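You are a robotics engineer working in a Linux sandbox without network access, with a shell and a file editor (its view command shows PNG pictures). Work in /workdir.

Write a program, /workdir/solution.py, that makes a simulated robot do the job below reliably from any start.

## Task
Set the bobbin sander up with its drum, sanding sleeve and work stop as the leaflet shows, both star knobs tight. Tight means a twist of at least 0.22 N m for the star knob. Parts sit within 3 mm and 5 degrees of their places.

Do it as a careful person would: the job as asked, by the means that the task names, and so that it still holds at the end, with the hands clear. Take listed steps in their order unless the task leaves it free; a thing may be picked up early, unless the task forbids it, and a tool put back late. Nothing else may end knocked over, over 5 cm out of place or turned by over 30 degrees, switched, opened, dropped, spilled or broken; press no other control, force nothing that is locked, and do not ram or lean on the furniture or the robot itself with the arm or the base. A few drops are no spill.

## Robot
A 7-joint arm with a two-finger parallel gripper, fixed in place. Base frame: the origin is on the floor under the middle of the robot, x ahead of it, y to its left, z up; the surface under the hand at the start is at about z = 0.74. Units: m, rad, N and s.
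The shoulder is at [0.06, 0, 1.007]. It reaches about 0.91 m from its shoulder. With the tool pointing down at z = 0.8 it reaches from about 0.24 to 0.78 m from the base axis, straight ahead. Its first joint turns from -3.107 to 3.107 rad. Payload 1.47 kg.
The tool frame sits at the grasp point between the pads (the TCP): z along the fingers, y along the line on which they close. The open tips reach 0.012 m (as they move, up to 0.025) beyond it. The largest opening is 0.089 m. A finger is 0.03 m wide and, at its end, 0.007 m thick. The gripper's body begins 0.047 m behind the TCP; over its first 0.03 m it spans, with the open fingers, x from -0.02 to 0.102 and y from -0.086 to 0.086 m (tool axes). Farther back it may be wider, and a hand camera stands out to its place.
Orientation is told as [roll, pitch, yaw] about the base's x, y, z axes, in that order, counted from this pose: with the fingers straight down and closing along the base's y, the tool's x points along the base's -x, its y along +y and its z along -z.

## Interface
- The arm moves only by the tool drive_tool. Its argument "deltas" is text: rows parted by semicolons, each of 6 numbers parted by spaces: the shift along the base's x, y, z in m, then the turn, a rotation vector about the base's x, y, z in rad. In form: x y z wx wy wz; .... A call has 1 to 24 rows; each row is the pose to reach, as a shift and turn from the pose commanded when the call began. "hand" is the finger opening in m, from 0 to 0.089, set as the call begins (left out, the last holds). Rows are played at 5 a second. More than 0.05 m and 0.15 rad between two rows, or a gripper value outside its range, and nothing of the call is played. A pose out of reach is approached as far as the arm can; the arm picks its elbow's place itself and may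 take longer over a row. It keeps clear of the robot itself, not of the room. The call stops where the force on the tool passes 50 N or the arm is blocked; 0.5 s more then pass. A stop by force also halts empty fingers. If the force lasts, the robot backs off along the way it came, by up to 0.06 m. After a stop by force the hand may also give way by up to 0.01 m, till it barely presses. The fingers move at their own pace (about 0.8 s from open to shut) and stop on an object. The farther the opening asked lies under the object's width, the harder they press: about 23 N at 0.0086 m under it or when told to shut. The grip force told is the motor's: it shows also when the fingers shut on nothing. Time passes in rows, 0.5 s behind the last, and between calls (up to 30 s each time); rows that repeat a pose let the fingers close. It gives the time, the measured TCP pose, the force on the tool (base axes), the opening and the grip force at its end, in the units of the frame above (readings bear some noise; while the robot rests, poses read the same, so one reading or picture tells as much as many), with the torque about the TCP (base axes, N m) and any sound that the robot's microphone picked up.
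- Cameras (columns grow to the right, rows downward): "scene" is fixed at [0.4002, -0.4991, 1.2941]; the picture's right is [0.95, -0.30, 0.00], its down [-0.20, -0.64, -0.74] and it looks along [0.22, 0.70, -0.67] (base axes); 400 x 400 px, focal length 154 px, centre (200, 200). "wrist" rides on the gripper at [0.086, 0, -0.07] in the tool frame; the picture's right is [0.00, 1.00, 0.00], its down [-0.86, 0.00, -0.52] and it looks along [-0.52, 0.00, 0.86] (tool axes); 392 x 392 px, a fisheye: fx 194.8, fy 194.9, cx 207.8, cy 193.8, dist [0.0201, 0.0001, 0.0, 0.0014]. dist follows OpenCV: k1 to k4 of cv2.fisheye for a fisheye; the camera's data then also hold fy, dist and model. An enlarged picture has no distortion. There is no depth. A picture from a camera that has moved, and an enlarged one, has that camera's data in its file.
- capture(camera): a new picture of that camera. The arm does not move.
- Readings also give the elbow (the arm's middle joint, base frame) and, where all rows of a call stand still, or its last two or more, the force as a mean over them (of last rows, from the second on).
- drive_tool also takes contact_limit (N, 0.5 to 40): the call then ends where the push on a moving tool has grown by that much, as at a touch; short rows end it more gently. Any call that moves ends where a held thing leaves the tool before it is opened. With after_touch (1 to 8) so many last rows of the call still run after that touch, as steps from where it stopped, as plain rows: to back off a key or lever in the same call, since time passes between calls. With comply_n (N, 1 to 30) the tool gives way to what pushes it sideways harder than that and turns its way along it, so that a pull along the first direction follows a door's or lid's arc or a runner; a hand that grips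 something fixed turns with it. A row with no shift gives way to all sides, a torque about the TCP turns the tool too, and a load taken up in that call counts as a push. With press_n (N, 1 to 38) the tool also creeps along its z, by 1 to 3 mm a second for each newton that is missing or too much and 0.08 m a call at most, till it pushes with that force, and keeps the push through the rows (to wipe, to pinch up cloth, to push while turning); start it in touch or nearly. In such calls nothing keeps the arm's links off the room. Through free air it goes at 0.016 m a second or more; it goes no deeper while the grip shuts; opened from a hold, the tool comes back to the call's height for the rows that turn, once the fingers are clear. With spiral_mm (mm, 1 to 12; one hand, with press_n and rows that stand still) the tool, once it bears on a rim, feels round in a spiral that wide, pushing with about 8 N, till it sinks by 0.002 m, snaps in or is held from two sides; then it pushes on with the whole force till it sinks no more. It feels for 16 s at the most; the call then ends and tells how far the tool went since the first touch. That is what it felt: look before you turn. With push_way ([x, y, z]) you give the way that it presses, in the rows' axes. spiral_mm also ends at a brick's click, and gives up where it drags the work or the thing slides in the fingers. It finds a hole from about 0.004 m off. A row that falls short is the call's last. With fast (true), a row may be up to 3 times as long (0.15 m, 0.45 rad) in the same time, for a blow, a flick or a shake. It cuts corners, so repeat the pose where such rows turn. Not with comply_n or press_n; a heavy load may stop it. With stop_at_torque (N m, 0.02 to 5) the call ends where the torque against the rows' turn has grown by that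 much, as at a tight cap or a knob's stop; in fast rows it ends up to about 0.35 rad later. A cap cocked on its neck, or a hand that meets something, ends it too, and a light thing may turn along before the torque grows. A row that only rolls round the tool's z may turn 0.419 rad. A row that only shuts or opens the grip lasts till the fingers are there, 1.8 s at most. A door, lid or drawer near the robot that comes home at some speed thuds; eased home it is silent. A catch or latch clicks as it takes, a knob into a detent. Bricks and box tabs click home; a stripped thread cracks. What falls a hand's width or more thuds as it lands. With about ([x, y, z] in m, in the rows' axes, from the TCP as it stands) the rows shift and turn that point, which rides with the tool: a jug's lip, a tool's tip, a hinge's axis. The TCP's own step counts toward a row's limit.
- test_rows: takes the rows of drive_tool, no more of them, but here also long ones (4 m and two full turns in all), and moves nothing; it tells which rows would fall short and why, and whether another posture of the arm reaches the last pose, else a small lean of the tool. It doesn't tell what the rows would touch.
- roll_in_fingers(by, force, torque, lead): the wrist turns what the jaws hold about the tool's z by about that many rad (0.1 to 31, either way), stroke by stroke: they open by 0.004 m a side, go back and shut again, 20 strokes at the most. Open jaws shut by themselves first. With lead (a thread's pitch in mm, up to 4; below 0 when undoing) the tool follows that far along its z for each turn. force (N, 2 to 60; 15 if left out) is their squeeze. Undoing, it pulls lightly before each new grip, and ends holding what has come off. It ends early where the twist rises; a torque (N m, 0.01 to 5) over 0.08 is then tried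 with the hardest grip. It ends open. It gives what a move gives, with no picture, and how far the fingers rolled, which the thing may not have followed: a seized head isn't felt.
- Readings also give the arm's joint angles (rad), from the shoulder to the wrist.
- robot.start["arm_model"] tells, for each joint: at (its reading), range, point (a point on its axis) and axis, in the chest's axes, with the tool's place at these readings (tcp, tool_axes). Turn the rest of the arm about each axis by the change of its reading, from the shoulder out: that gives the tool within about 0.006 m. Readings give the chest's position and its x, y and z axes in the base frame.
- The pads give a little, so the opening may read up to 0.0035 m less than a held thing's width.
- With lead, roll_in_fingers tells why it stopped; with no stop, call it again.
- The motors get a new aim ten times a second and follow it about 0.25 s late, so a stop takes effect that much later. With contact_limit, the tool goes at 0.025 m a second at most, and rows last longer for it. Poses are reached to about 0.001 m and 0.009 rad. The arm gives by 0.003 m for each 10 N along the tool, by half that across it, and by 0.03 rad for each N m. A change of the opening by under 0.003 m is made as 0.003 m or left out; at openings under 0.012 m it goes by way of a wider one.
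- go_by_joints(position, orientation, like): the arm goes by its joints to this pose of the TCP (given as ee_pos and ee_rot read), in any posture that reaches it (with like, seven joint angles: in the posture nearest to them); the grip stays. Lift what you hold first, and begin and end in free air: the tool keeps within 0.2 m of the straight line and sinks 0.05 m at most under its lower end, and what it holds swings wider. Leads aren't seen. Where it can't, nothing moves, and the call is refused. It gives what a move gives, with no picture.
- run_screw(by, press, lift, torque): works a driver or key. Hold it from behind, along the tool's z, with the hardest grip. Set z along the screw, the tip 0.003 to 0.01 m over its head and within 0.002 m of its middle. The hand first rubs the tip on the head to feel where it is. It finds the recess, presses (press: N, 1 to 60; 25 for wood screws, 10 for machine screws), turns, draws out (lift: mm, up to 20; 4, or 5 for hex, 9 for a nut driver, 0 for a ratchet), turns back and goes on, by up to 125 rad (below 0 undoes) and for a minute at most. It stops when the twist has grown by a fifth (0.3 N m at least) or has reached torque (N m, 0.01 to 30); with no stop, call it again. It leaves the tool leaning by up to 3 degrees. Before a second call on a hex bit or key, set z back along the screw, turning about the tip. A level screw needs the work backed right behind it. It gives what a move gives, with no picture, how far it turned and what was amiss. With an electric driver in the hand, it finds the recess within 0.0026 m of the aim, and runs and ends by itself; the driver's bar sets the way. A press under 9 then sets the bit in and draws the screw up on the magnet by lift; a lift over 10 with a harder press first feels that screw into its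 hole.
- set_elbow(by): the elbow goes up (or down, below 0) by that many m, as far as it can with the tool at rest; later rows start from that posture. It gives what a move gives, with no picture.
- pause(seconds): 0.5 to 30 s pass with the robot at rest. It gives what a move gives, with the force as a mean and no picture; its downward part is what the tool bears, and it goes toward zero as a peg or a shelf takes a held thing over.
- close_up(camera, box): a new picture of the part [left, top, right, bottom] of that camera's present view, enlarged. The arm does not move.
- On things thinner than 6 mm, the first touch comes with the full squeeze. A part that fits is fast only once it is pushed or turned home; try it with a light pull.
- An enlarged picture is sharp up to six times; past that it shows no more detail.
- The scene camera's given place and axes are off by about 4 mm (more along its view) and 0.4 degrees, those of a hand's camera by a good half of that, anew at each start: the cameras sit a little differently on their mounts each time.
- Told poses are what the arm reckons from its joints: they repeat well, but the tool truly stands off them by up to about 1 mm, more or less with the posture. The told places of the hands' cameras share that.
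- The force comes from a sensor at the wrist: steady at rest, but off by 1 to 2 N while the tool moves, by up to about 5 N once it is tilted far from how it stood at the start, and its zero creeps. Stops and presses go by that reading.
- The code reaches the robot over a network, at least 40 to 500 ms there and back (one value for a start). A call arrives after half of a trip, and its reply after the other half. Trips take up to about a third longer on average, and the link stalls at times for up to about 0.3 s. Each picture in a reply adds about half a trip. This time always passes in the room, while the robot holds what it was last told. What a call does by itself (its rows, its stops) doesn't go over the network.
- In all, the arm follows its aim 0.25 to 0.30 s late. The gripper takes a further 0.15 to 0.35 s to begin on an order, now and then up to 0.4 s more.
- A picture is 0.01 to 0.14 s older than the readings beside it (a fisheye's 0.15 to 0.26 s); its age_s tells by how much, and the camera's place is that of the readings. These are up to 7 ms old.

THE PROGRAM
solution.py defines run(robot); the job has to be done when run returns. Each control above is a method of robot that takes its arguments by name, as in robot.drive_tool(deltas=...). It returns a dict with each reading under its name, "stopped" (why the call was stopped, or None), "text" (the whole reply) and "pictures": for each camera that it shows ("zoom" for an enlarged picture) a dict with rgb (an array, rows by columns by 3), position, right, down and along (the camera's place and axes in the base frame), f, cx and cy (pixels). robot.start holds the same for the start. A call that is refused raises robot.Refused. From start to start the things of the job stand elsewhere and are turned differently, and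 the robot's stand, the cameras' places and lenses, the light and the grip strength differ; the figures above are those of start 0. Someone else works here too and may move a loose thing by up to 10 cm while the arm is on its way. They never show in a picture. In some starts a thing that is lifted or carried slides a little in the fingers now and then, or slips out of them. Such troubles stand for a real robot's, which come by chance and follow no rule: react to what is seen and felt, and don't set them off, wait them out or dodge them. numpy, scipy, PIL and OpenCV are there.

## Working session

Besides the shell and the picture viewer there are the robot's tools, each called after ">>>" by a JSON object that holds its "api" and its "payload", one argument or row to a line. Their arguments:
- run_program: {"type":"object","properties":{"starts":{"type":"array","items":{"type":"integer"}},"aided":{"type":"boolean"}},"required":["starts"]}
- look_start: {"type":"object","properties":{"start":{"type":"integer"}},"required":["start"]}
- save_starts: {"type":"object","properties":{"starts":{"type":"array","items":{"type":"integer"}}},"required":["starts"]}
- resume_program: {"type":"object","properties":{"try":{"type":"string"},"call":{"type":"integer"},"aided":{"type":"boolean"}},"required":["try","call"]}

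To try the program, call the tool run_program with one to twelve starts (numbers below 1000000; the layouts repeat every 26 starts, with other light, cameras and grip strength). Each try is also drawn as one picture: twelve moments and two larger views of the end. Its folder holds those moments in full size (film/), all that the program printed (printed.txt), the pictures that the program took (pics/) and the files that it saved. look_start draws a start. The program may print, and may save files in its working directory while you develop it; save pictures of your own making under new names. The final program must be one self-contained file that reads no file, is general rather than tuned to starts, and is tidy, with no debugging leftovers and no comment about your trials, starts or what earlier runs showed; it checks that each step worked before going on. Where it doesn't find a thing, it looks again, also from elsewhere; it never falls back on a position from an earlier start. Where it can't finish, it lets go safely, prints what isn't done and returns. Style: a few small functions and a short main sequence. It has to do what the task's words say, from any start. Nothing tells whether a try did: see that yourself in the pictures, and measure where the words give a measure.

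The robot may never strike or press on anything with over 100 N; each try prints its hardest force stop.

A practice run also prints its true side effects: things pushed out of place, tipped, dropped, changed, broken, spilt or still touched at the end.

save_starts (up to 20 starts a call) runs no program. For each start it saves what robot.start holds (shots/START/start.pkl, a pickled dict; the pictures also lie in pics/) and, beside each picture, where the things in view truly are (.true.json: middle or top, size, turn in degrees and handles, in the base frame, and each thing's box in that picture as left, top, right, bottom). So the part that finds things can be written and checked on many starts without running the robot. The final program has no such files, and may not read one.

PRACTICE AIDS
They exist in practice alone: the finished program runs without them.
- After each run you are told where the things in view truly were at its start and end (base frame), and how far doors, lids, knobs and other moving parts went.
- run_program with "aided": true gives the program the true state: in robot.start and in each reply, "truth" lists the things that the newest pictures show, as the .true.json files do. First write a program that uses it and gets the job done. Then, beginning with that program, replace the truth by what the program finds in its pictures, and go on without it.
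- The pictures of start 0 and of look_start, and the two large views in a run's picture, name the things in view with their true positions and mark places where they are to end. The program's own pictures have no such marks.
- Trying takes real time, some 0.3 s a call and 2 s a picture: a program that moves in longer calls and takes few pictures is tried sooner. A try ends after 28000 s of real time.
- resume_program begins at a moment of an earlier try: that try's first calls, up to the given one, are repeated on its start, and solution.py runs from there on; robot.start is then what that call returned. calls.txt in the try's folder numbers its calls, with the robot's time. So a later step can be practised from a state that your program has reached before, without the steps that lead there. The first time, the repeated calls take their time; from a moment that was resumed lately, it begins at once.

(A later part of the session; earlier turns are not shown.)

>>> {"api": "run_program", "payload": {
  "starts": [1015,1093,1081,1031,1094,1039,1085,31],
  "aided": true
}}

```text
start 1015: the program ran to its end; ended at 662 s after 415 calls; force stops 0; side effects: none; picture: runs/037_start1015/film.png
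truly, at the start (base frame, m): drum washer middle [0.192, 0.592, 0.765], turned -35.0 degrees; throat ring middle [0.284, 0.647, 0.766], turned -35.0 degrees; rubber drum middle [0.709, 0.283, 0.785], turned -36.0 degrees; sanding sleeve middle [0.769, 0.203, 0.785], turned 159.0 degrees; drum washer middle [0.265, 0.542, 0.765], turned -35.0 degrees; work stop middle [0.766, 0.398, 0.751], turned -126.0 degrees; star knob middle [0.659, 0.096, 0.753], turned 6.0 degrees; star knob middle [0.634, 0.173, 0.753], turned 115.0 degrees; parts board middle [0.259, 0.612, 0.753], turned -35.0 degrees
truly, at the end (base frame, m): drum washer middle [0.192, 0.592, 0.765], turned -35.0 degrees; throat ring middle [0.491, 0.435, 0.762], turned -60.0 degrees; rubber drum middle [0.594, 0.384, 0.789], turned 51.0 degrees; sanding sleeve middle [0.769, 0.203, 0.785], turned 159.0 degrees; drum washer middle [0.491, 0.435, 0.753], turned -45.0 degrees; work stop middle [0.766, 0.398, 0.751], turned -126.0 degrees; star knob middle [0.659, 0.096, 0.753], turned 6.0 degrees; star knob middle [0.634, 0.173, 0.753], turned 115.0 degrees; leaflet middle [0.647, 0.719, 0.873], turned -47.0 degrees
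Trying again, as the rubber drum slipped out of the fingers.
Trying again, as the rubber drum had to be drawn clear.
Trying again, as the rubber drum had to be drawn clear.
Trying again, as the rubber drum had to be drawn clear.
Trying again, as the rubber drum had to be drawn clear.
Trying again, as the rubber drum had to be drawn clear.
Trying again, as the rubber drum had to be drawn clear.
Trying again, as the rubber drum had to be drawn clear.
Trying again, as the rubber drum had to be drawn clear.
Trying again, as the rubber drum had to be drawn clear.
Trying again, as the rubber drum had to be drawn clear.
Trying again, as the rubber drum had to be drawn clear.
Stopped, as the rubber drum could not be fitted. Not done: rubber drum, sanding sleeve, upper washer, spindle's star knob, work stop, stud's star knob

start 1093: the program ran to its end; ended at 1107 s after 440 calls; force stops 0; side effects: none; picture: runs/037_start1093/film.png
truly, at the start (base frame, m): drum washer middle [0.192, 0.592, 0.765], turned -35.0 degrees; throat ring middle [0.284, 0.647, 0.766], turned -35.0 degrees; rubber drum middle [0.709, 0.283, 0.785], turned -36.0 degrees; sanding sleeve middle [0.769, 0.203, 0.785], turned 159.0 degrees; drum washer middle [0.265, 0.542, 0.765], turned -35.0 degrees; work stop middle [0.766, 0.398, 0.751], turned -126.0 degrees; star knob middle [0.659, 0.096, 0.753], turned 6.0 degrees; star knob middle [0.634, 0.173, 0.753], turned 115.0 degrees
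truly, at the end (base frame, m): drum washer middle [0.491, 0.434, 0.849], turned -80.0 degrees; throat ring middle [0.491, 0.435, 0.762], turned -79.0 degrees; sanding sleeve middle [0.492, 0.435, 0.801], turned -176.0 degrees; work stop middle [0.42, 0.506, 0.777], turned -45.0 degrees; star knob middle [0.394, 0.479, 0.801], turned 59.0 degrees; star knob middle [0.491, 0.435, 0.865], turned 135.0 degrees; parts board middle [0.259, 0.612, 0.753], turned -35.0 degrees; leaflet middle [0.647, 0.719, 0.873], turned -47.0 degrees
Trying again, as the work stop needs another hold.
The sander is set up.

start 1081: the program ran to its end; ended at 1122 s after 471 calls; force stops 0; side effects: none; picture: runs/037_start1081/film.png
truly, at the start (base frame, m): drum washer middle [0.136, 0.648, 0.765], turned -45.0 degrees; throat ring middle [0.236, 0.684, 0.766], turned -45.0 degrees; rubber drum middle [0.474, 0.168, 0.785], turned -70.0 degrees; sanding sleeve middle [0.657, 0.221, 0.785], turned -95.0 degrees; drum washer middle [0.198, 0.585, 0.765], turned -45.0 degrees; work stop middle [0.618, 0.393, 0.751], turned -137.0 degrees; star knob middle [0.51, 0.349, 0.753], turned 110.0 degrees; star knob middle [0.752, 0.157, 0.753], turned -137.0 degrees; parts board middle [0.206, 0.655, 0.753], turned -45.0 degrees
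truly, at the end (base frame, m): drum washer middle [0.456, 0.541, 0.849], turned -83.0 degrees; throat ring middle [0.456, 0.541, 0.762], turned -80.0 degrees; sanding sleeve middle [0.456, 0.541, 0.801], turned -69.0 degrees; work stop middle [0.386, 0.613, 0.777], turned -45.0 degrees; star knob middle [0.456, 0.541, 0.865], turned 12.0 degrees; star knob middle [0.359, 0.585, 0.801], turned -62.0 degrees; parts board middle [0.206, 0.655, 0.753], turned -45.0 degrees; leaflet middle [0.605, 0.732, 0.873], turned -32.0 degrees
Trying again, as the arm stopped on its way: it fell short.
The sander is set up.

start 1031: the program ran to its end; ended at 1179 s after 451 calls; force stops 0; side effects: none; picture: runs/037_start1031/film.png
truly, at the start (base frame, m): drum washer middle [0.138, 0.524, 0.765], turned -38.0 degrees; throat ring middle [0.232, 0.574, 0.766], turned -38.0 degrees; rubber drum middle [0.353, 0.276, 0.785], turned -24.0 degrees; sanding sleeve middle [0.721, 0.181, 0.785], turned 134.0 degrees; drum washer middle [0.207, 0.47, 0.765], turned -38.0 degrees; work stop middle [0.531, 0.097, 0.751], turned 64.0 degrees; star knob middle [0.62, 0.313, 0.753], turned 165.0 degrees; star knob middle [0.43, 0.161, 0.753], turned -48.0 degrees
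truly, at the end (base frame, m): drum washer middle [0.456, 0.471, 0.849], turned -84.0 degrees; throat ring middle [0.456, 0.47, 0.762], turned -74.0 degrees; sanding sleeve middle [0.456, 0.471, 0.801], turned 159.0 degrees; work stop middle [0.385, 0.542, 0.777], turned 135.0 degrees; star knob middle [0.456, 0.47, 0.865], turned 134.0 degrees; star knob middle [0.359, 0.514, 0.801], turned 0.0 degrees; parts board middle [0.206, 0.54, 0.753], turned -38.0 degrees; leaflet middle [0.605, 0.725, 0.873], turned -46.0 degrees
Trying again, as the star knob slipped out of the fingers.
The sander is set up.

start 1094: the program ran to its end; ended at 1129 s after 472 calls; force stops 0; side effects: none; picture: runs/037_start1094/film.png
truly, at the start (base frame, m): drum washer middle [0.482, 0.308, 0.765], turned -84.0 degrees; throat ring middle [0.582, 0.274, 0.766], turned -84.0 degrees; rubber drum middle [0.493, -0.353, 0.785], turned -114.0 degrees; sanding sleeve middle [0.58, -0.323, 0.785], turned 146.0 degrees; drum washer middle [0.49, 0.22, 0.765], turned -84.0 degrees; work stop middle [0.558, -0.209, 0.751], turned -61.0 degrees; star knob middle [0.698, -0.247, 0.753], turned 90.0 degrees; star knob middle [0.4, -0.198, 0.753], turned 94.0 degrees; parts board middle [0.54, 0.27, 0.753], turned -84.0 degrees
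truly, at the end (base frame, m): drum washer middle [0.605, 0.01, 0.849], turned -125.0 degrees; throat ring middle [0.604, 0.011, 0.762], turned -117.0 degrees; sanding sleeve middle [0.605, 0.01, 0.801], turned 175.0 degrees; work stop middle [0.606, 0.111, 0.777], turned -90.0 degrees; star knob middle [0.605, 0.01, 0.865], turned 150.0 degrees; star knob middle [0.567, 0.11, 0.801], turned 133.0 degrees; parts board middle [0.54, 0.27, 0.753], turned -84.0 degrees; leaflet middle [0.88, -0.046, 0.873], turned -81.0 degrees
Trying again, as the star knob does not lie between the fingers as expected.
The sander is set up.

start 1039: the program ran to its end; ended at 1545 s after 798 calls; force stops 1, the hardest at 52 N; side effects: none; picture: runs/037_start1039/film.png
truly, at the start (base frame, m): drum washer middle [0.507, 0.294, 0.765], turned -112.0 degrees; throat ring middle [0.58, 0.216, 0.766], turned -112.0 degrees; rubber drum middle [0.715, -0.315, 0.785], turned 29.0 degrees; sanding sleeve middle [0.428, -0.193, 0.785], turned -113.0 degrees; drum washer middle [0.474, 0.212, 0.765], turned -112.0 degrees; work stop middle [0.512, -0.359, 0.751], turned -102.0 degrees; star knob middle [0.352, -0.408, 0.753], turned 15.0 degrees
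truly, at the end (base frame, m): drum washer middle [0.605, -0.04, 0.849], turned -141.0 degrees; throat ring middle [0.604, -0.04, 0.762], turned -106.0 degrees; sanding sleeve middle [0.605, -0.041, 0.801], turned -78.0 degrees; drum washer middle [0.605, -0.04, 0.753], turned -134.0 degrees; work stop middle [0.736, -0.015, 0.751], turned 179.0 degrees; star knob middle [0.605, -0.04, 0.865], turned 20.0 degrees; star knob middle [0.5, -0.491, 0.753], turned 10.0 degrees; parts board middle [0.541, 0.232, 0.753], turned -112.0 degrees
Trying again, as the throat ring slipped out of the fingers.
Trying again, as the spindle's star knob needs another hold.
Trying again, as the work stop slipped out of the fingers.
Trying again, as no work stop is seen.
Trying again, as no work stop is seen.
Trying again, as no work stop is seen.
Trying again, as no work stop is seen.
Trying again, as no work stop is seen.
Trying again, as no work stop is seen.
Trying again, as no work stop is seen.
Trying again, as no work stop is seen.
Trying again, as no work stop is seen.
Trying again, as no work stop is seen.
Trying again, as no work stop is seen.
Stopped, as the work stop could not be fitted. Not done: work stop, stud's star knob

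start 1085: the program ran to its end; ended at 1167 s after 513 calls; force stops 0; side effects: none; picture: runs/037_start1085/film.png
truly, at the start (base frame, m): drum washer middle [0.139, 0.61, 0.765], turned -22.0 degrees; throat ring middle [0.216, 0.683, 0.766], turned -22.0 degrees; rubber drum middle [0.539, 0.153, 0.785], turned 9.0 degrees; sanding sleeve middle [0.598, 0.359, 0.785], turned -133.0 degrees; drum washer middle [0.221, 0.577, 0.765], turned -22.0 degrees; work stop middle [0.637, 0.08, 0.751], turned -67.0 degrees; star knob middle [0.38, 0.312, 0.753], turned -84.0 degrees; star knob middle [0.791, 0.323, 0.753], turned -145.0 degrees; parts board middle [0.2, 0.644, 0.753], turned -22.0 degrees
truly, at the end (base frame, m): drum washer middle [0.456, 0.471, 0.849], turned -89.0 degrees; throat ring middle [0.456, 0.47, 0.762], turned -38.0 degrees; sanding sleeve middle [0.456, 0.47, 0.801], turned -119.0 degrees; work stop middle [0.386, 0.541, 0.777], turned -45.0 degrees; star knob middle [0.456, 0.47, 0.865], turned -95.0 degrees; star knob middle [0.359, 0.514, 0.801], turned -121.0 degrees; parts board middle [0.2, 0.644, 0.753], turned -22.0 degrees; leaflet middle [0.657, 0.636, 0.873], turned -37.0 degrees
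Trying again, as the star knob does not lie between the fingers as expected.
Trying again, as the stud's star knob needs another hold.
The sander is set up.

start 31: the program ran to its end; ended at 1074 s after 418 calls; force stops 0; side effects: none; picture: runs/037_start31/film.png
truly, at the start (base frame, m): drum washer middle [0.559, 0.409, 0.765], turned -104.0 degrees; throat ring middle [0.643, 0.343, 0.766], turned -104.0 degrees; rubber drum middle [0.45, -0.333, 0.785], turned 119.0 degrees; sanding sleeve middle [0.836, -0.247, 0.785], turned 67.0 degrees; drum washer middle [0.538, 0.323, 0.765], turned -104.0 degrees; work stop middle [0.567, -0.131, 0.751], turned -112.0 degrees; star knob middle [0.635, -0.33, 0.753], turned 126.0 degrees; star knob middle [0.44, -0.212, 0.753], turned -13.0 degrees
truly, at the end (base frame, m): drum washer middle [0.605, 0.06, 0.849], turned -143.0 degrees; throat ring middle [0.604, 0.061, 0.762], turned -133.0 degrees; sanding sleeve middle [0.605, 0.061, 0.801], turned 87.0 degrees; work stop middle [0.605, 0.161, 0.777], turned -90.0 degrees; star knob middle [0.567, 0.16, 0.801], turned -165.0 degrees; star knob middle [0.605, 0.06, 0.865], turned -28.0 degrees; parts board middle [0.601, 0.353, 0.753], turned -104.0 degrees; leaflet middle [0.892, 0.164, 0.873], turned -93.0 degrees
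The sander is set up.
```

```bash
cd /workdir && dev/lg 037_start1015 "STEP rubber drum" 105 | grep -v "pause" | cut -c1-200
```

```text
STEP rubber drum
    hold rubber drum 0.0 [ 0.7085  0.4123  0.8239 -0.4123  0.0001 -0.0001] (0.07,) 0.013
  #131 drive {'hand': 0.089, 'n': 19} t=240.8 p=[0.7092, 0.2827, 0.8735] r=[0.0, 0.0, -3.14] F=[-0.3, -0.1, 0.2] w=0.0883 g=0.1 
    spot work stop [0.7663 0.3986 0.7509] 1.0 0.81 0.78
    spot sanding sleeve [0.7685 0.2029 0.7848] 1.0 0.99 0.72
    spot sanding sleeve [0.7601 0.1874 0.767 ] 0.0 0.59 0.24
    spot rubber drum [0.7097 0.2835 0.7847] 1.0 0.97 0.87
    spot star knob [0.66   0.0979 0.7535] 1.0 0.89 1.0
    spot star knob [0.6422 0.1821 0.7535] 1.0 0.61 0.4
    spot star knob [0.6447 0.1781 0.7555] 0.45 0.64 0.47
    spot star knob [0.643  0.188  0.7582] -0.0 0.53 0.45
    close rubber drum @134 [0.7095 0.2834 0.7851] q=0.91 tilt=[ 0.1 -0.2] | true [0.709, 0.283, 0.785] tilt 0 yaw -36.0 err=[0.5 0.4 0.1]
    hold rubber drum 0.0 [ 0.7087  0.4112  0.824  -0.2366 -0.0007 -0.0034] (0.07,) 0.013
  #135 drive {'hand': 0.089, 'n': 4} t=245.1 p=[0.7104, 0.2826, 0.874] r=[0.0, 0.002, -2.968] F=[-0.1, -0.2, 0.2] w=0.0883 g=0.1 
  #136 drive {'hand': 0.07, 'n': 6} t=247.4 p=[0.7103, 0.2827, 0.8739] r=[0.0, 0.002, -2.968] F=[0.0, -0.2, 0.2] w=0.0696 g=0.1
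  #137 drive {'cl': 4, 'n': 3} t=250.1 p=[0.7092, 0.2822, 0.8243] r=[0.0, 0.0, -2.968] F=[0.3, 0.1, 0.3] w=0.0696 g=0.1 
    between rubber drum @140 [0.7095 0.2832 0.7851] q=0.87 tilt=[ 0.1 -0.2] | true [0.709, 0.283, 0.785] tilt 0 yaw -36.0 err=[0.5 0.2 0.1]
  #141 drive {'cl': 4, 'n': 1} t=252.8 p=[0.7101, 0.282, 0.8245] r=[0.0, 0.002, -2.968] F=[0.1, 0.2, 0.3] w=0.0696 g=0.0 
  #142 drive {'hand': 0.039, 'n': 6} t=255.2 p=[0.7102, 0.2825, 0.8249] r=[-0.005, -0.002, -2.969] F=[-0.3, 1.2, 1.0] w=0.0444 g=15.0
  #143 drive {'n': 3} t=256.5 p=[0.7101, 0.2818, 0.8379] r=[-0.003, -0.002, -2.969] F=[-0.1, -0.1, -1.8] w=0.0444 g=15.1 
  #144 drive {'cl': 10, 'n': 20} t=263.8 p=[0.6004, 0.3758, 0.872] r=[-0.002, 0.002, -2.651] F=[-0.5, 0.4, 2.1] w=0.0396 g=0.9 stopped in row 10: the held thing left the tool; the commanded pose is no
TROUBLE the rubber drum slipped out of the fingers
    NOTE rubber drum [0.616, 0.368, 0.815] tilt 37
    NOTE rubber drum [0.616, 0.368, 0.815] tilt 37
  #149 drive {'n': 1} t=267.4 p=[0.6001, 0.3756, 0.8791] r=[-0.002, 0.0, -2.651] F=[0.0, 0.2, -0.2] w=0.0391 g=0.1 
  #150 drive {'hand': 0.089, 'n': 10} t=270.1 p=[0.492, 0.4352, 0.9318] r=[0.002, 0.004, -2.349] F=[-0.1, -0.1, 0.1] w=0.0883 g=0.1 
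    check rubber drum @154 [0.4932 0.4373 0.8022] q=0.18 tilt=[-0.3 -0.2] off=[ 2.3 -0.3  1.1] rot=[-0.1 -0.3  0. ] | true [0.593, 0.384, 0.79] tilt 89 yaw 49.0 err=[-99.8  53.3  12.2]
    colour 0.07
  #155 drive {'hand': 0.089, 'n': 8} t=275.3 p=[0.4916, 0.4358, 0.9313] r=[0.002, -0.007, -1.754] F=[0.0, 0.1, 0.2] w=0.0883 g=0.1 
    check rubber drum @158 [0.4919 0.4382 0.8033] q=0.21 tilt=[-0.1 -0.3] off=[2.2 1.4 2.2] rot=[ 0.1 -0.3  0. ] | true [0.593, 0.384, 0.79] tilt 89 yaw 49.0 err=[-101.1   54.2   13.3]
    colour 0.1
    spot work stop [0.7651 0.3986 0.751 ] 1.0 0.78 0.87
    spot rubber drum [0.5675 0.4149 0.811 ] 1.0 0.53 0.19
    spot rubber drum [0.5926 0.3854 0.7899] 0.0 0.8 0.98
    spot star knob [0.5487 0.4331 0.7815] 0.45 0.62 0.51
    hold rubber drum NONE
  #159 drive {'hand': 0.089, 'n': 13} t=281.9 p=[0.5936, 0.3836, 0.8783] r=[-0.005, 0.602, -2.52] F=[-0.1, 0.0, -0.1] w=0.0883 g=0.0 
    spot work stop [0.7654 0.3991 0.7509] 1.0 0.8 0.87
    spot rubber drum [0.5928 0.3848 0.7897] -0.0 0.72 0.96
    close rubber drum @163 [0.5928 0.3847 0.79  ] q=0.79 tilt=[-44.6  36. ] | true [0.593, 0.384, 0.79] tilt 89 yaw 49.0 err=[-0.2  0.7  0. ]
    hold rubber drum NONE
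    drag [ 0.6497  0.6714  0.8383 -0.1478  0.      0.    ] [ 0.015 -0.026  0.   ]
  #164 drive {'hand': 0.089, 'n': 9} t=289.1 p=[0.5688, 0.4047, 0.8779] r=[0.002, 0.0, -2.616] F=[-0.1, 0.1, 0.2] w=0.0883 g=0.0 
  #165 drive {'hand': 0, 'n': 6} t=292.0 p=[0.5689, 0.4046, 0.8781] r=[0.002, 0.002, -2.616] F=[-0.1, 0.1, 0.2] w=0.0 g=22.8
  #166 drive {'cl': 4, 'n': 5} t=294.8 p=[0.5694, 0.4028, 0.8366] r=[0.002, 0.0, -2.618] F=[-0.1, -0.1, 0.9] w=0.0 g=22.3 stopped in row 5: CONTACT
  #167 drive {'press_n': 6, 'push_way': [0, 0, -1], 'n': 11} t=297.6 p=[0.5848, 0.3764, 0.8357] r=[0.002, 0.002, -2.616] F=[-1.4, 1.6, 5.8] w=0.0 g=23.1 
  #168 drive {'n': 1} t=298.7 p=[0.5841, 0.3766, 0.8527] r=[0.004, 0.002, -2.618] F=[-0.1, 0.3, 0.3] w=0.0 g=22.6 
TROUBLE the rubber drum had to be drawn clear
    NOTE rubber drum [0.593, 0.385, 0.789] tilt 90
    NOTE rubber drum [0.593, 0.385, 0.789] tilt 90
  #174 drive {'n': 1} t=303.4 p=[0.5836, 0.3764, 0.8693] r=[0.002, 0.0, -2.616] F=[0.1, 0.3, 0.2] w=0.0 g=22.7 
  #175 drive {'hand': 0.089, 'n': 9} t=305.9 p=[0.4924, 0.4352, 0.9317] r=[0.005, 0.004, -2.357] F=[-0.2, 0.1, 0.2] w=0.0888 g=0.0 
    check rubber drum @179 [0.4929 0.4374 0.8016] q=0.16 tilt=[-0.2 -0.2] off=[ 2.3 -0.2  0.7] rot=[-0.  -0.3  0. ] | true [0.593, 0.385, 0.789] tilt 90 yaw 51.0 err=[-100.1   52.4   12.6]
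    colour 0.09
  #180 drive {'hand': 0.089, 'n': 9} t=311.2 p=[0.4919, 0.4354, 0.9307] r=[0.0, -0.003, -1.749] F=[-0.2, -0.1, 0.0] w=0.0888 g=0.0 
    check rubber drum @183 [0.4922 0.4385 0.8039] q=0.21 tilt=[-0.2 -0.4] off=[2.5 1.4 2.9] rot=[ 0.1 -0.4  0. ] | true [0.593, 0.385, 0.789] tilt 90 yaw 51.0 err=[-100.8   53.5   14.9]
    colour 0.07
    spot work stop [0.7651 0.3991 0.751 ] 1.0 0.77 0.89
    spot rubber drum [0.5812 0.4047 0.811 ] 1.0 0.55 0.31
    spot rubber drum [0.5924 0.3861 0.7899] 0.0 0.82 0.99
    spot star knob [0.5482 0.4341 0.7815] 0.45 0.55 0.51
    hold rubber drum NONE
  #184 drive {'hand': 0.089, 'n': 13} t=317.9 p=[0.5935, 0.3854, 0.879] r=[-0.002, 0.595, -2.52] F=[0.4, -0.1, -0.1] w=0.0888 g=0.1 
    spot work stop [0.7653 0.3994 0.7509] 1.0 0.81 0.85
    spot rubber drum [0.5926 0.3853 0.7897] -0.0 0.72 0.86
    close rubber drum @188 [0.5927 0.3852 0.79  ] q=0.80 tilt=[-44.5  36.1] | true [0.593, 0.385, 0.789] tilt 90 yaw 51.0 err=[-0.3  0.2  1. ]
    hold rubber drum NONE
    drag [ 0.65    0.6721  0.8383 -0.1485  0.      0.    ] [ 0.015 -0.026  0.   ]
  #189 drive {'hand': 0.089, 'n': 9} t=325.0 p=[0.5691, 0.4038, 0.879] r=[0.003, 0.005, -2.611] F=[-0.1, 0.1, 0.2] w=0.0888 g=0.0 
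  #190 drive {'hand': 0, 'n': 6} t=327.9 p=[0.569, 0.4037, 0.8788] r=[0.003, 0.005, -2.611] F=[-0.1, 0.2, 0.1] w=0.0 g=21.1
  #191 drive {'cl': 4, 'n': 5} t=330.8 p=[0.5694, 0.4039, 0.8366] r=[-0.003, 0.0, -2.622] F=[0.1, 0.1, 0.3] w=0.0 g=21.6 stopped in row 5: CONTACT
  #192 drive {'press_n': 6, 'push_way': [0, 0, -1], 'n': 11} t=333.7 p=[0.5844, 0.3778, 0.8355] r=[-0.003, 0.002, -2.62] F=[-2.7, 1.8, 8.3] w=0.0 g=20.9 
  #193 drive {'n': 1} t=334.7 p=[0.5842, 0.3766, 0.8526] r=[-0.003, 0.0, -2.622] F=[0.2, 0.0, 0.2] w=0.0 g=21.7 
TROUBLE the rubber drum had to be drawn clear
    NOTE rubber drum [0.593, 0.385, 0.789] tilt 90
    NOTE rubber drum [0.593, 0.385, 0.789] tilt 90
  #199 drive {'n': 1} t=339.6 p=[0.5842, 0.3778, 0.8691] r=[-0.003, 0.0, -2.622] F=[-0.1, 0.2, -0.3] w=0.0 g=21.1 
  #200 drive {'hand': 0.089, 'n': 9} t=343.1 p=[0.4909, 0.4346, 0.9313] r=[0.005, -0.003, -2.351] F=[-0.1, 0.3, 0.0] w=0.0883 g=0.1 
    check rubber drum @203 [0.4932 0.4372 0.8021] q=0.17 tilt=[-0.3 -0.2] off=[ 2.3 -0.4  1.2] rot=[-0.1 -0.3  0. ] | true [0.593, 0.385, 0.789] tilt 90 yaw 51.0 err=[-99.8  52.2  13.1]
    colour 0.08
  #204 drive {'hand': 0.089, 'n': 8} t=347.0 p=[0.4921, 0.4352, 0.9315] r=[-0.004, 0.005, -1.756] F=[-0.1, 0.1, -0.1] w=0.0883 g=0.1 
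    check rubber drum @207 [0.4923 0.438  0.8027] q=0.18 tilt=[-0.1 -0.3] off=[2.3 1.1 1.7] rot=[ 0.1 -0.3  0. ] | true [0.593, 0.385, 0.789] tilt 90 yaw 51.0 err=[-100.7   53.    13.7]
    colour 0.09
    spot work stop [0.7652 0.3989 0.751 ] 1.0 0.77 0.87
```

View /workdir/runs/037_start1015/film.png

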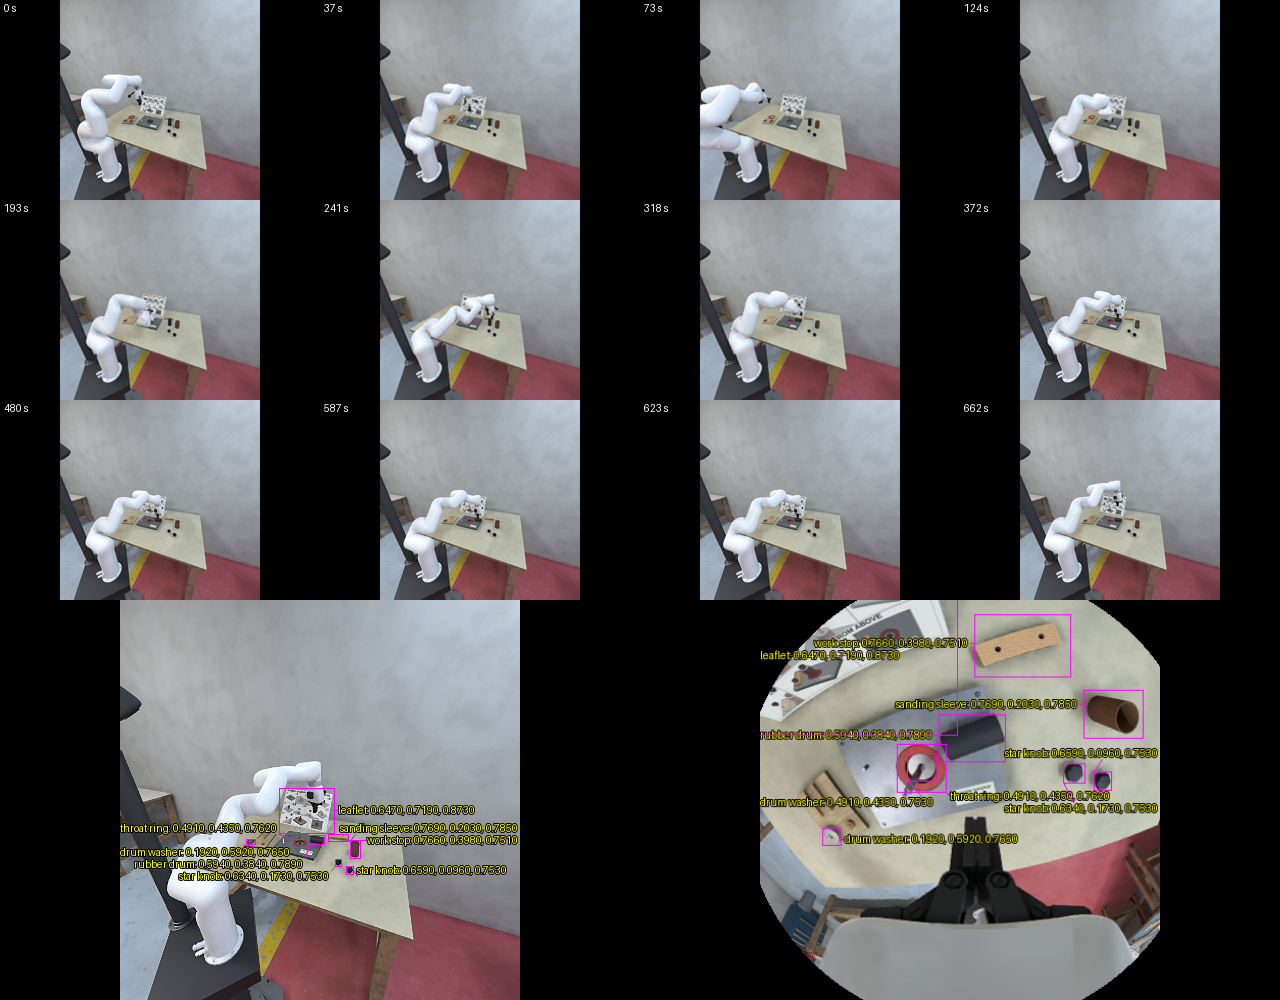

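```bash
cd /workdir && dev/lg 037_start1039 "STEP work stop" 110 | grep -v "pause" | cut -c1-220; grep -n "5[0-9].* N\|force on the tool" runs/037_start1039/log.txt | grep -v CONTACT | cut -c1-400 | head
```

```text
STEP work stop
    hold work stop 0.0 [ 0.5748 -0.6807  0.7727  0.4626  0.7     0.0001] (0.058,) 0.266
  #375 drive {'hand': 0.089, 'n': 20} t=844.8 p=[0.5327, -0.3207, 0.8885] r=[0.007, 0.604, 2.95] F=[0.2, -0.8, 0.8] w=0.0884 g=0.1 
  #376 drive {'hand': 0.089, 'n': 4} t=846.3 p=[0.5064, -0.3614, 0.878] r=[-0.003, 0.698, 2.92] F=[0.3, -0.9, 1.0] w=0.0884 g=0.0 
    spot work stop [ 0.5123 -0.3603  0.7508] 1.0 0.82 0.87
    spot star knob [ 0.5008 -0.4918  0.7535] 1.0 0.87 1.0
    close work stop @380 [ 0.5124 -0.3602  0.751 ] q=0.88 tilt=[-0.  0.] | true [0.512, -0.359, 0.751] tilt 0 yaw -102.0 err=[ 0.4 -1.2  0. ]
    hold work stop 0.0 [ 0.5743 -0.6761  0.7727  0.4759  0.7001  0.0002] (0.058,) 0.266
  #381 drive {'hand': 0.058, 'n': 6} t=851.9 p=[0.5065, -0.3612, 0.8782] r=[-0.003, 0.698, 2.922] F=[0.3, -0.9, 0.9] w=0.0577 g=0.0
  #382 drive {'cl': 4, 'n': 4} t=856.8 p=[0.5082, -0.3591, 0.773] r=[-0.003, 0.7, 2.938] F=[0.2, -1.0, 0.9] w=0.0577 g=0.0 
    between work stop @385 [ 0.5119 -0.3603  0.751 ] q=0.85 tilt=[ 0. -0.] | true [0.512, -0.359, 0.751] tilt 0 yaw -102.0 err=[-0.1 -1.3  0. ]
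  #386 drive {'cl': 4, 'n': 1} t=859.2 p=[0.5081, -0.359, 0.7731] r=[0.007, 0.702, 2.953] F=[0.1, -1.0, 0.8] w=0.0577 g=0.1 
  #387 drive {'hand': 0.027, 'n': 6} t=861.7 p=[0.508, -0.359, 0.7731] r=[0.007, 0.702, 2.953] F=[-0.4, -0.8, 1.5] w=0.0381 g=27.7
  #388 drive {'n': 3} t=862.9 p=[0.5078, -0.3587, 0.7867] r=[0.007, 0.7, 2.953] F=[0.1, -1.0, 0.1] w=0.0381 g=27.6 
  #389 drive {'cl': 10, 'n': 20} t=879.2 p=[0.6084, -0.0894, 0.9315] r=[-0.003, 0.703, 3.069] F=[0.4, -0.6, 0.3] w=0.0381 g=27.8 
  #390 drive {'cl': 10, 'n': 11} t=885.3 p=[0.6153, 0.0069, 0.9397] r=[-0.023, 0.745, 3.077] F=[-0.1, 4.1, -9.7] w=0.0263 g=0.0 stops so far: 1, the hardest at 52 N stopped in row 8: the force on the tool passed its limi
TROUBLE the work stop slipped out of the fingers
    NOTE drum washer [0.605, -0.04, 0.849] tilt 0
    NOTE throat ring [0.604, -0.04, 0.762] tilt 0
    NOTE sanding sleeve [0.605, -0.041, 0.801] tilt 0
    NOTE work stop [0.736, -0.015, 0.751] tilt 180
    NOTE star knob [0.605, -0.04, 0.865] tilt 0
    NOTE drum washer [0.605, -0.04, 0.849] tilt 0
    NOTE throat ring [0.604, -0.04, 0.762] tilt 0
    NOTE sanding sleeve [0.605, -0.041, 0.801] tilt 0
    NOTE work stop [0.736, -0.015, 0.751] tilt 180
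    NOTE star knob [0.605, -0.04, 0.865] tilt 0
  #397 drive {'n': 1} t=891.1 p=[0.6215, -0.0076, 0.957] r=[-0.018, 0.77, 3.052] F=[-0.1, -0.8, 0.9] w=0.0263 g=0.0 stops so far: 1, the hardest at 52 N
  #398 drive {'hand': 0.089, 'n': 11} t=895.1 p=[0.6058, 0.0607, 0.9316] r=[-0.011, 0.002, -3.028] F=[0.0, -0.9, 1.2] w=0.0888 g=0.1 stops so far: 1, the hardest at 52 N
    check work stop @402 [0.6052 0.0586 0.7798] q=0.07 tilt=[ 0. -0.] off=[-0.7 -0.3  2.3] rot=[ 0.   0.  -0.3] | true [0.736, -0.015, 0.751] tilt 180 yaw 179.0 err=[-130.8   73.6   28.8]
    colour 0.0
  #403 drive {'hand': 0.089, 'n': 8} t=900.0 p=[0.6054, 0.0599, 0.931] r=[0.004, -0.002, -2.433] F=[-0.2, -0.9, 1.0] w=0.0888 g=0.2 stops so far: 1, the hardest at 52 N
    check work stop @406 [0.6055 0.0588 0.7798] q=0.06 tilt=[ 0. -0.] off=[-0.3 -0.4  1.7] rot=[0.  0.  0.5] | true [0.736, -0.015, 0.751] tilt 180 yaw 179.0 err=[-130.5   73.8   28.8]
    colour 0.0
  #407 drive {'hand': 0.089, 'n': 20} t=906.6 p=[0.4897, -0.203, 1.0439] r=[0.005, 0.37, 2.806] F=[-0.3, -0.8, 1.2] w=0.0888 g=0.0 stops so far: 1, the hardest at 52 N
  #408 drive {'hand': 0.089, 'n': 5} t=908.2 p=[0.45, -0.2433, 1.0599] r=[0.0, 0.448, 2.587] F=[-0.3, -0.9, 0.9] w=0.0888 g=0.0 stops so far: 1, the hardest at 52 N
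    spot star knob [ 0.5005 -0.4909  0.7535] 1.0 0.98 1.0
  #411 drive {'hand': 0.089, 'n': 20} t=914.8 p=[0.5133, 0.078, 1.0599] r=[0.002, 0.454, -2.972] F=[-0.4, -0.7, 0.7] w=0.0888 g=0.1 stops so far: 1, the hardest at 52 N
  #412 drive {'hand': 0.089, 'n': 7} t=916.8 p=[0.4844, 0.1787, 1.0607] r=[0.005, 0.454, -2.737] F=[-0.2, -1.0, 0.9] w=0.0888 g=0.0 stops so far: 1, the hardest at 52 N
    spot star knob [0.6165 0.0272 0.7815] 0.45 0.5 0.49
  #416 drive {'hand': 0.089, 'n': 15} t=923.3 p=[0.5184, -0.0345, 1.0601] r=[0.004, 0.445, 3.068] F=[-0.4, -0.8, 0.9] w=0.0888 g=0.0 stops so far: 1, the hardest at 52 N
    spot star knob [ 0.501  -0.4906  0.7535] 1.0 0.99 1.0
  #420 drive {'hand': 0.089, 'n': 20} t=930.7 p=[0.3842, -0.3262, 1.0603] r=[-0.003, 0.45, 2.352] F=[-0.4, -0.8, 0.8] w=0.0884 g=0.1 stops so far: 1, the hardest at 52 N
  #421 drive {'hand': 0.089, 'n': 2} t=931.8 p=[0.3726, -0.3366, 1.0603] r=[0.005, 0.456, 2.321] F=[-0.3, -0.8, 0.8] w=0.0888 g=0.1 stops so far: 1, the hardest at 52 N
    spot star knob [ 0.5004 -0.4914  0.7535] 1.0 0.99 1.0
  #424 drive {'hand': 0.089, 'n': 20} t=938.3 p=[0.5184, -0.0372, 1.0605] r=[0.002, 0.455, 3.059] F=[-0.3, -0.8, 1.0] w=0.0888 g=0.0 stops so far: 1, the hardest at 52 N
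  #425 drive {'hand': 0.089, 'n': 20} t=943.0 p=[0.4112, 0.2964, 1.0601] r=[0.007, 0.45, -2.435] F=[-0.3, -0.5, 0.9] w=0.0888 g=0.1 stops so far: 1, the hardest at 52 N
  #426 drive {'hand': 0.089, 'n': 1} t=943.8 p=[0.4125, 0.2962, 1.0596] r=[-0.009, 0.45, -2.441] F=[-0.3, -0.9, 0.7] w=0.0888 g=0.0 stops so far: 1, the hardest at 52 N
TROUBLE no work stop is seen
    NOTE work stop [0.736, -0.015, 0.751] tilt 180
    NOTE work stop [0.736, -0.015, 0.751] tilt 180
  #434 drive {'hand': 0.089, 'n': 20} t=953.9 p=[0.5984, 0.0754, 0.9442] r=[0.007, 0.021, -3.006] F=[-0.3, -0.8, 0.7] w=0.0888 g=0.1 stops so far: 1, the hardest at 52 N
  #435 drive {'hand': 0.089, 'n': 2} t=955.0 p=[0.6059, 0.0598, 0.9315] r=[-0.005, 0.005, -3.03] F=[-0.2, -0.8, 0.8] w=0.0888 g=0.1 stops so far: 1, the hardest at 52 N
    check work stop @439 [0.605  0.0588 0.779 ] q=0.06 tilt=[-0. -0.] off=[-0.6 -0.1  1.7] rot=[ 0.  -0.   0.3] | true [0.736, -0.015, 0.751] tilt 180 yaw 179.0 err=[-131.    73.8   28. ]
    colour 0.0
  #440 drive {'hand': 0.089, 'n': 8} t=960.0 p=[0.6054, 0.0597, 0.9308] r=[0.003, 0.004, -2.436] F=[-0.1, -0.6, 0.7] w=0.0888 g=0.1 stops so far: 1, the hardest at 52 N
    check work stop @443 [0.6052 0.0589 0.7797] q=0.07 tilt=[ 0. -0.] off=[-0.3 -0.4  1.9] rot=[0.  0.  0.6] | true [0.736, -0.015, 0.751] tilt 180 yaw 179.0 err=[-130.8   73.9   28.7]
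    colour 0.0
  #444 drive {'hand': 0.089, 'n': 20} t=966.6 p=[0.4897, -0.2026, 1.0433] r=[0.002, 0.368, 2.812] F=[0.1, -0.7, 0.6] w=0.0888 g=0.0 stops so far: 1, the hardest at 52 N
  #445 drive {'hand': 0.089, 'n': 5} t=968.2 p=[0.4502, -0.2437, 1.0603] r=[0.001, 0.454, 2.583] F=[-0.1, -0.4, 0.4] w=0.0888 g=0.1 stops so far: 1, the hardest at 52 N
    spot star knob [ 0.5006 -0.4911  0.7535] 1.0 0.98 1.0
  #449 drive {'hand': 0.089, 'n': 20} t=975.9 p=[0.5136, 0.0775, 1.0604] r=[0.004, 0.449, -2.974] F=[-0.2, -1.4, 0.9] w=0.0888 g=0.2 stops so far: 1, the hardest at 52 N
  #450 drive {'hand': 0.089, 'n': 7} t=978.0 p=[0.4839, 0.1785, 1.0598] r=[0.0, 0.45, -2.74] F=[-0.3, -0.6, 0.7] w=0.0884 g=0.1 stops so far: 1, the hardest at 52 N
    spot star knob [0.6161 0.0278 0.7815] 0.45 0.56 0.46
  #454 drive {'hand': 0.089, 'n': 15} t=984.5 p=[0.5191, -0.0336, 1.0609] r=[-0.005, 0.456, 3.07] F=[-0.5, -0.7, 0.8] w=0.0888 g=0.0 stops so far: 1, the hardest at 52 N
    spot star knob [ 0.5005 -0.4912  0.7536] 1.0 0.99 1.0
  #458 drive {'hand': 0.089, 'n': 20} t=991.9 p=[0.3839, -0.3255, 1.06] r=[0.0, 0.45, 2.351] F=[-0.3, -0.6, 0.7] w=0.0888 g=0.1 stops so far: 1, the hardest at 52 N
  #459 drive {'hand': 0.089, 'n': 2} t=993.0 p=[0.3723, -0.3375, 1.0601] r=[0.002, 0.45, 2.323] F=[-0.1, -0.6, 0.8] w=0.0888 g=0.0 stops so far: 1, the hardest at 52 N
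    spot star knob [ 0.5009 -0.4911  0.7535] 1.0 0.97 1.0
  #463 drive {'hand': 0.089, 'n': 20} t=1000.5 p=[0.5188, -0.0375, 1.0607] r=[0.003, 0.447, 3.058] F=[-0.2, -0.8, 0.6] w=0.0888 g=0.1 stops so far: 1, the hardest at 52 N
  #464 drive {'hand': 0.089, 'n': 20} t=1005.2 p=[0.4119, 0.2964, 1.0604] r=[0.005, 0.454, -2.437] F=[-0.5, -0.8, 0.9] w=0.0888 g=0.0 stops so far: 1, the hardest at 52 N
  #465 drive {'hand': 0.089, 'n': 1} t=1006.1 p=[0.4119, 0.2962, 1.0592] r=[0.004, 0.454, -2.437] F=[-0.4, -0.5, 0.7] w=0.0888 g=0.0 stops so far: 1, the hardest at 52 N
    spot star knob [0.6126 0.0347 0.7815] 0.45 0.56 0.56
TROUBLE no work stop is seen
    NOTE work stop [0.736, -0.015, 0.751] tilt 180
    NOTE work stop [0.736, -0.015, 0.751] tilt 180
  #472 drive {'hand': 0.089, 'n': 20} t=1015.2 p=[0.5998, 0.0751, 0.9451] r=[-0.003, 0.021, -3.006] F=[0.6, -0.1, 1.7] w=0.0888 g=0.1 stops so far: 1, the hardest at 52 N
550:  #390 drive {'contact_limit': 10, 'n': 11} t=885.3 p=[0.6153, 0.0069, 0.9397] r=[-0.023, 0.745, 3.077] F=[-0.1, 4.1, -9.7] T=[-0.26, -0.52, -0.26] w=0.0263 g=0.0 J=[0.1, 0.0, -0.2, 2.4, -0.7, -0.1, 0.7] stops so far: 1, the hardest at 52 N stopped in row 8: the force on the tool passed its limit at 52 N (the readings are from after the stop); the commanded pose is now the measured one
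552:  #391 pause {'seconds': 0.5} t=886.5 p=[0.6215, -0.0073, 0.957] r=[-0.018, 0.77, 3.054] F=[-0.1, -0.7, 0.7] T=[0.07, 0.09, 0.07] w=0.0263 g=0.0 J=[0.1, 0.0, -0.2, 2.4, -0.7, -0.1, 0.6] mean force: [0.12, -0.53, 0.81] stops so far: 1, the hardest at 52 N
553:  #392 pause {'seconds': 0.5} t=887.6 p=[0.6215, -0.0076, 0.957] r=[-0.018, 0.77, 3.052] F=[0.0, -0.9, 0.7] T=[0.08, 0.09, 0.08] w=0.0263 g=0.0 J=[0.1, 0.0, -0.2, 2.4, -0.7, -0.1, 0.6] mean force: [-0.03, -0.89, 0.81] stops so far: 1, the hardest at 52 N
554:  #393 pause {'seconds': 0.5} t=888.7 p=[0.6215, -0.0076, 0.957] r=[-0.018, 0.77, 3.052] F=[0.0, -0.9, 0.8] T=[0.09, 0.11, 0.08] w=0.0263 g=0.1 J=[0.1, 0.0, -0.2, 2.4, -0.7, -0.1, 0.6] mean force: [-0.04, -0.87, 0.84] stops so far: 1, the hardest at 52 N
556:  #395 pause {'seconds': 0.5} t=890.0 p=[0.6215, -0.0076, 0.957] r=[-0.018, 0.77, 3.052] F=[0.0, -0.9, 0.7] T=[0.08, 0.09, 0.09] w=0.0263 g=0.0 J=[0.1, 0.0, -0.2, 2.4, -0.7, -0.1, 0.6] mean force: [-0.05, -0.84, 0.82] stops so far: 1, the hardest at 52 N
568:  #397 drive {'n': 1} t=891.1 p=[0.6215, -0.0076, 0.957] r=[-0.018, 0.77, 3.052] F=[-0.1, -0.8, 0.9] T=[0.07, 0.11, 0.08] w=0.0263 g=0.0 J=[0.1, 0.0, -0.2, 2.4, -0.7, -0.1, 0.6] mean force: [-0.09, -0.86, 0.85] stops so far: 1, the hardest at 52 N
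569:  #398 drive {'hand': 0.089, 'n': 11} t=895.1 p=[0.6058, 0.0607, 0.9316] r=[-0.011, 0.002, -3.028] F=[0.0, -0.9, 1.2] T=[0.13, 0.0, 0.0] w=0.0888 g=0.1 J=[0.1, 0.3, 0.1, 1.8, -0.0, 1.1, 0.0] stops so far: 1, the hardest at 52 N
570:  #399 pause {'seconds': 0.5} t=896.2 p=[0.6057, 0.0604, 0.9317] r=[-0.011, 0.004, -3.03] F=[0.0, -0.9, 1.1] T=[0.12, 0.0, 0.0] w=0.0888 g=0.0 J=[0.1, 0.3, 0.1, 1.8, -0.0, 1.1, 0.0] mean force: [0.0, -0.85, 1.07] stops so far: 1, the hardest at 52 N
571:  #400 pause {'seconds': 0.5} t=897.3 p=[0.6057, 0.0604, 0.9316] r=[-0.011, 0.004, -3.03] F=[0.1, -0.8, 1.0] T=[0.11, 0.02, 0.0] w=0.0888 g=0.0 J=[0.1, 0.3, 0.1, 1.8, -0.0, 1.1, 0.0] mean force: [0.0, -0.85, 1.07] stops so far: 1, the hardest at 52 N
576:  #403 drive {'hand': 0.089, 'n': 8} t=900.0 p=[0.6054, 0.0599, 0.931] r=[0.004, -0.002, -2.433] F=[-0.2, -0.9, 1.0] T=[0.13, -0.02, -0.01] w=0.0888 g=0.2 J=[0.0, 0.3, 0.1, 1.8, -0.0, 1.1, -0.6] stops so far: 1, the hardest at 52 N
```

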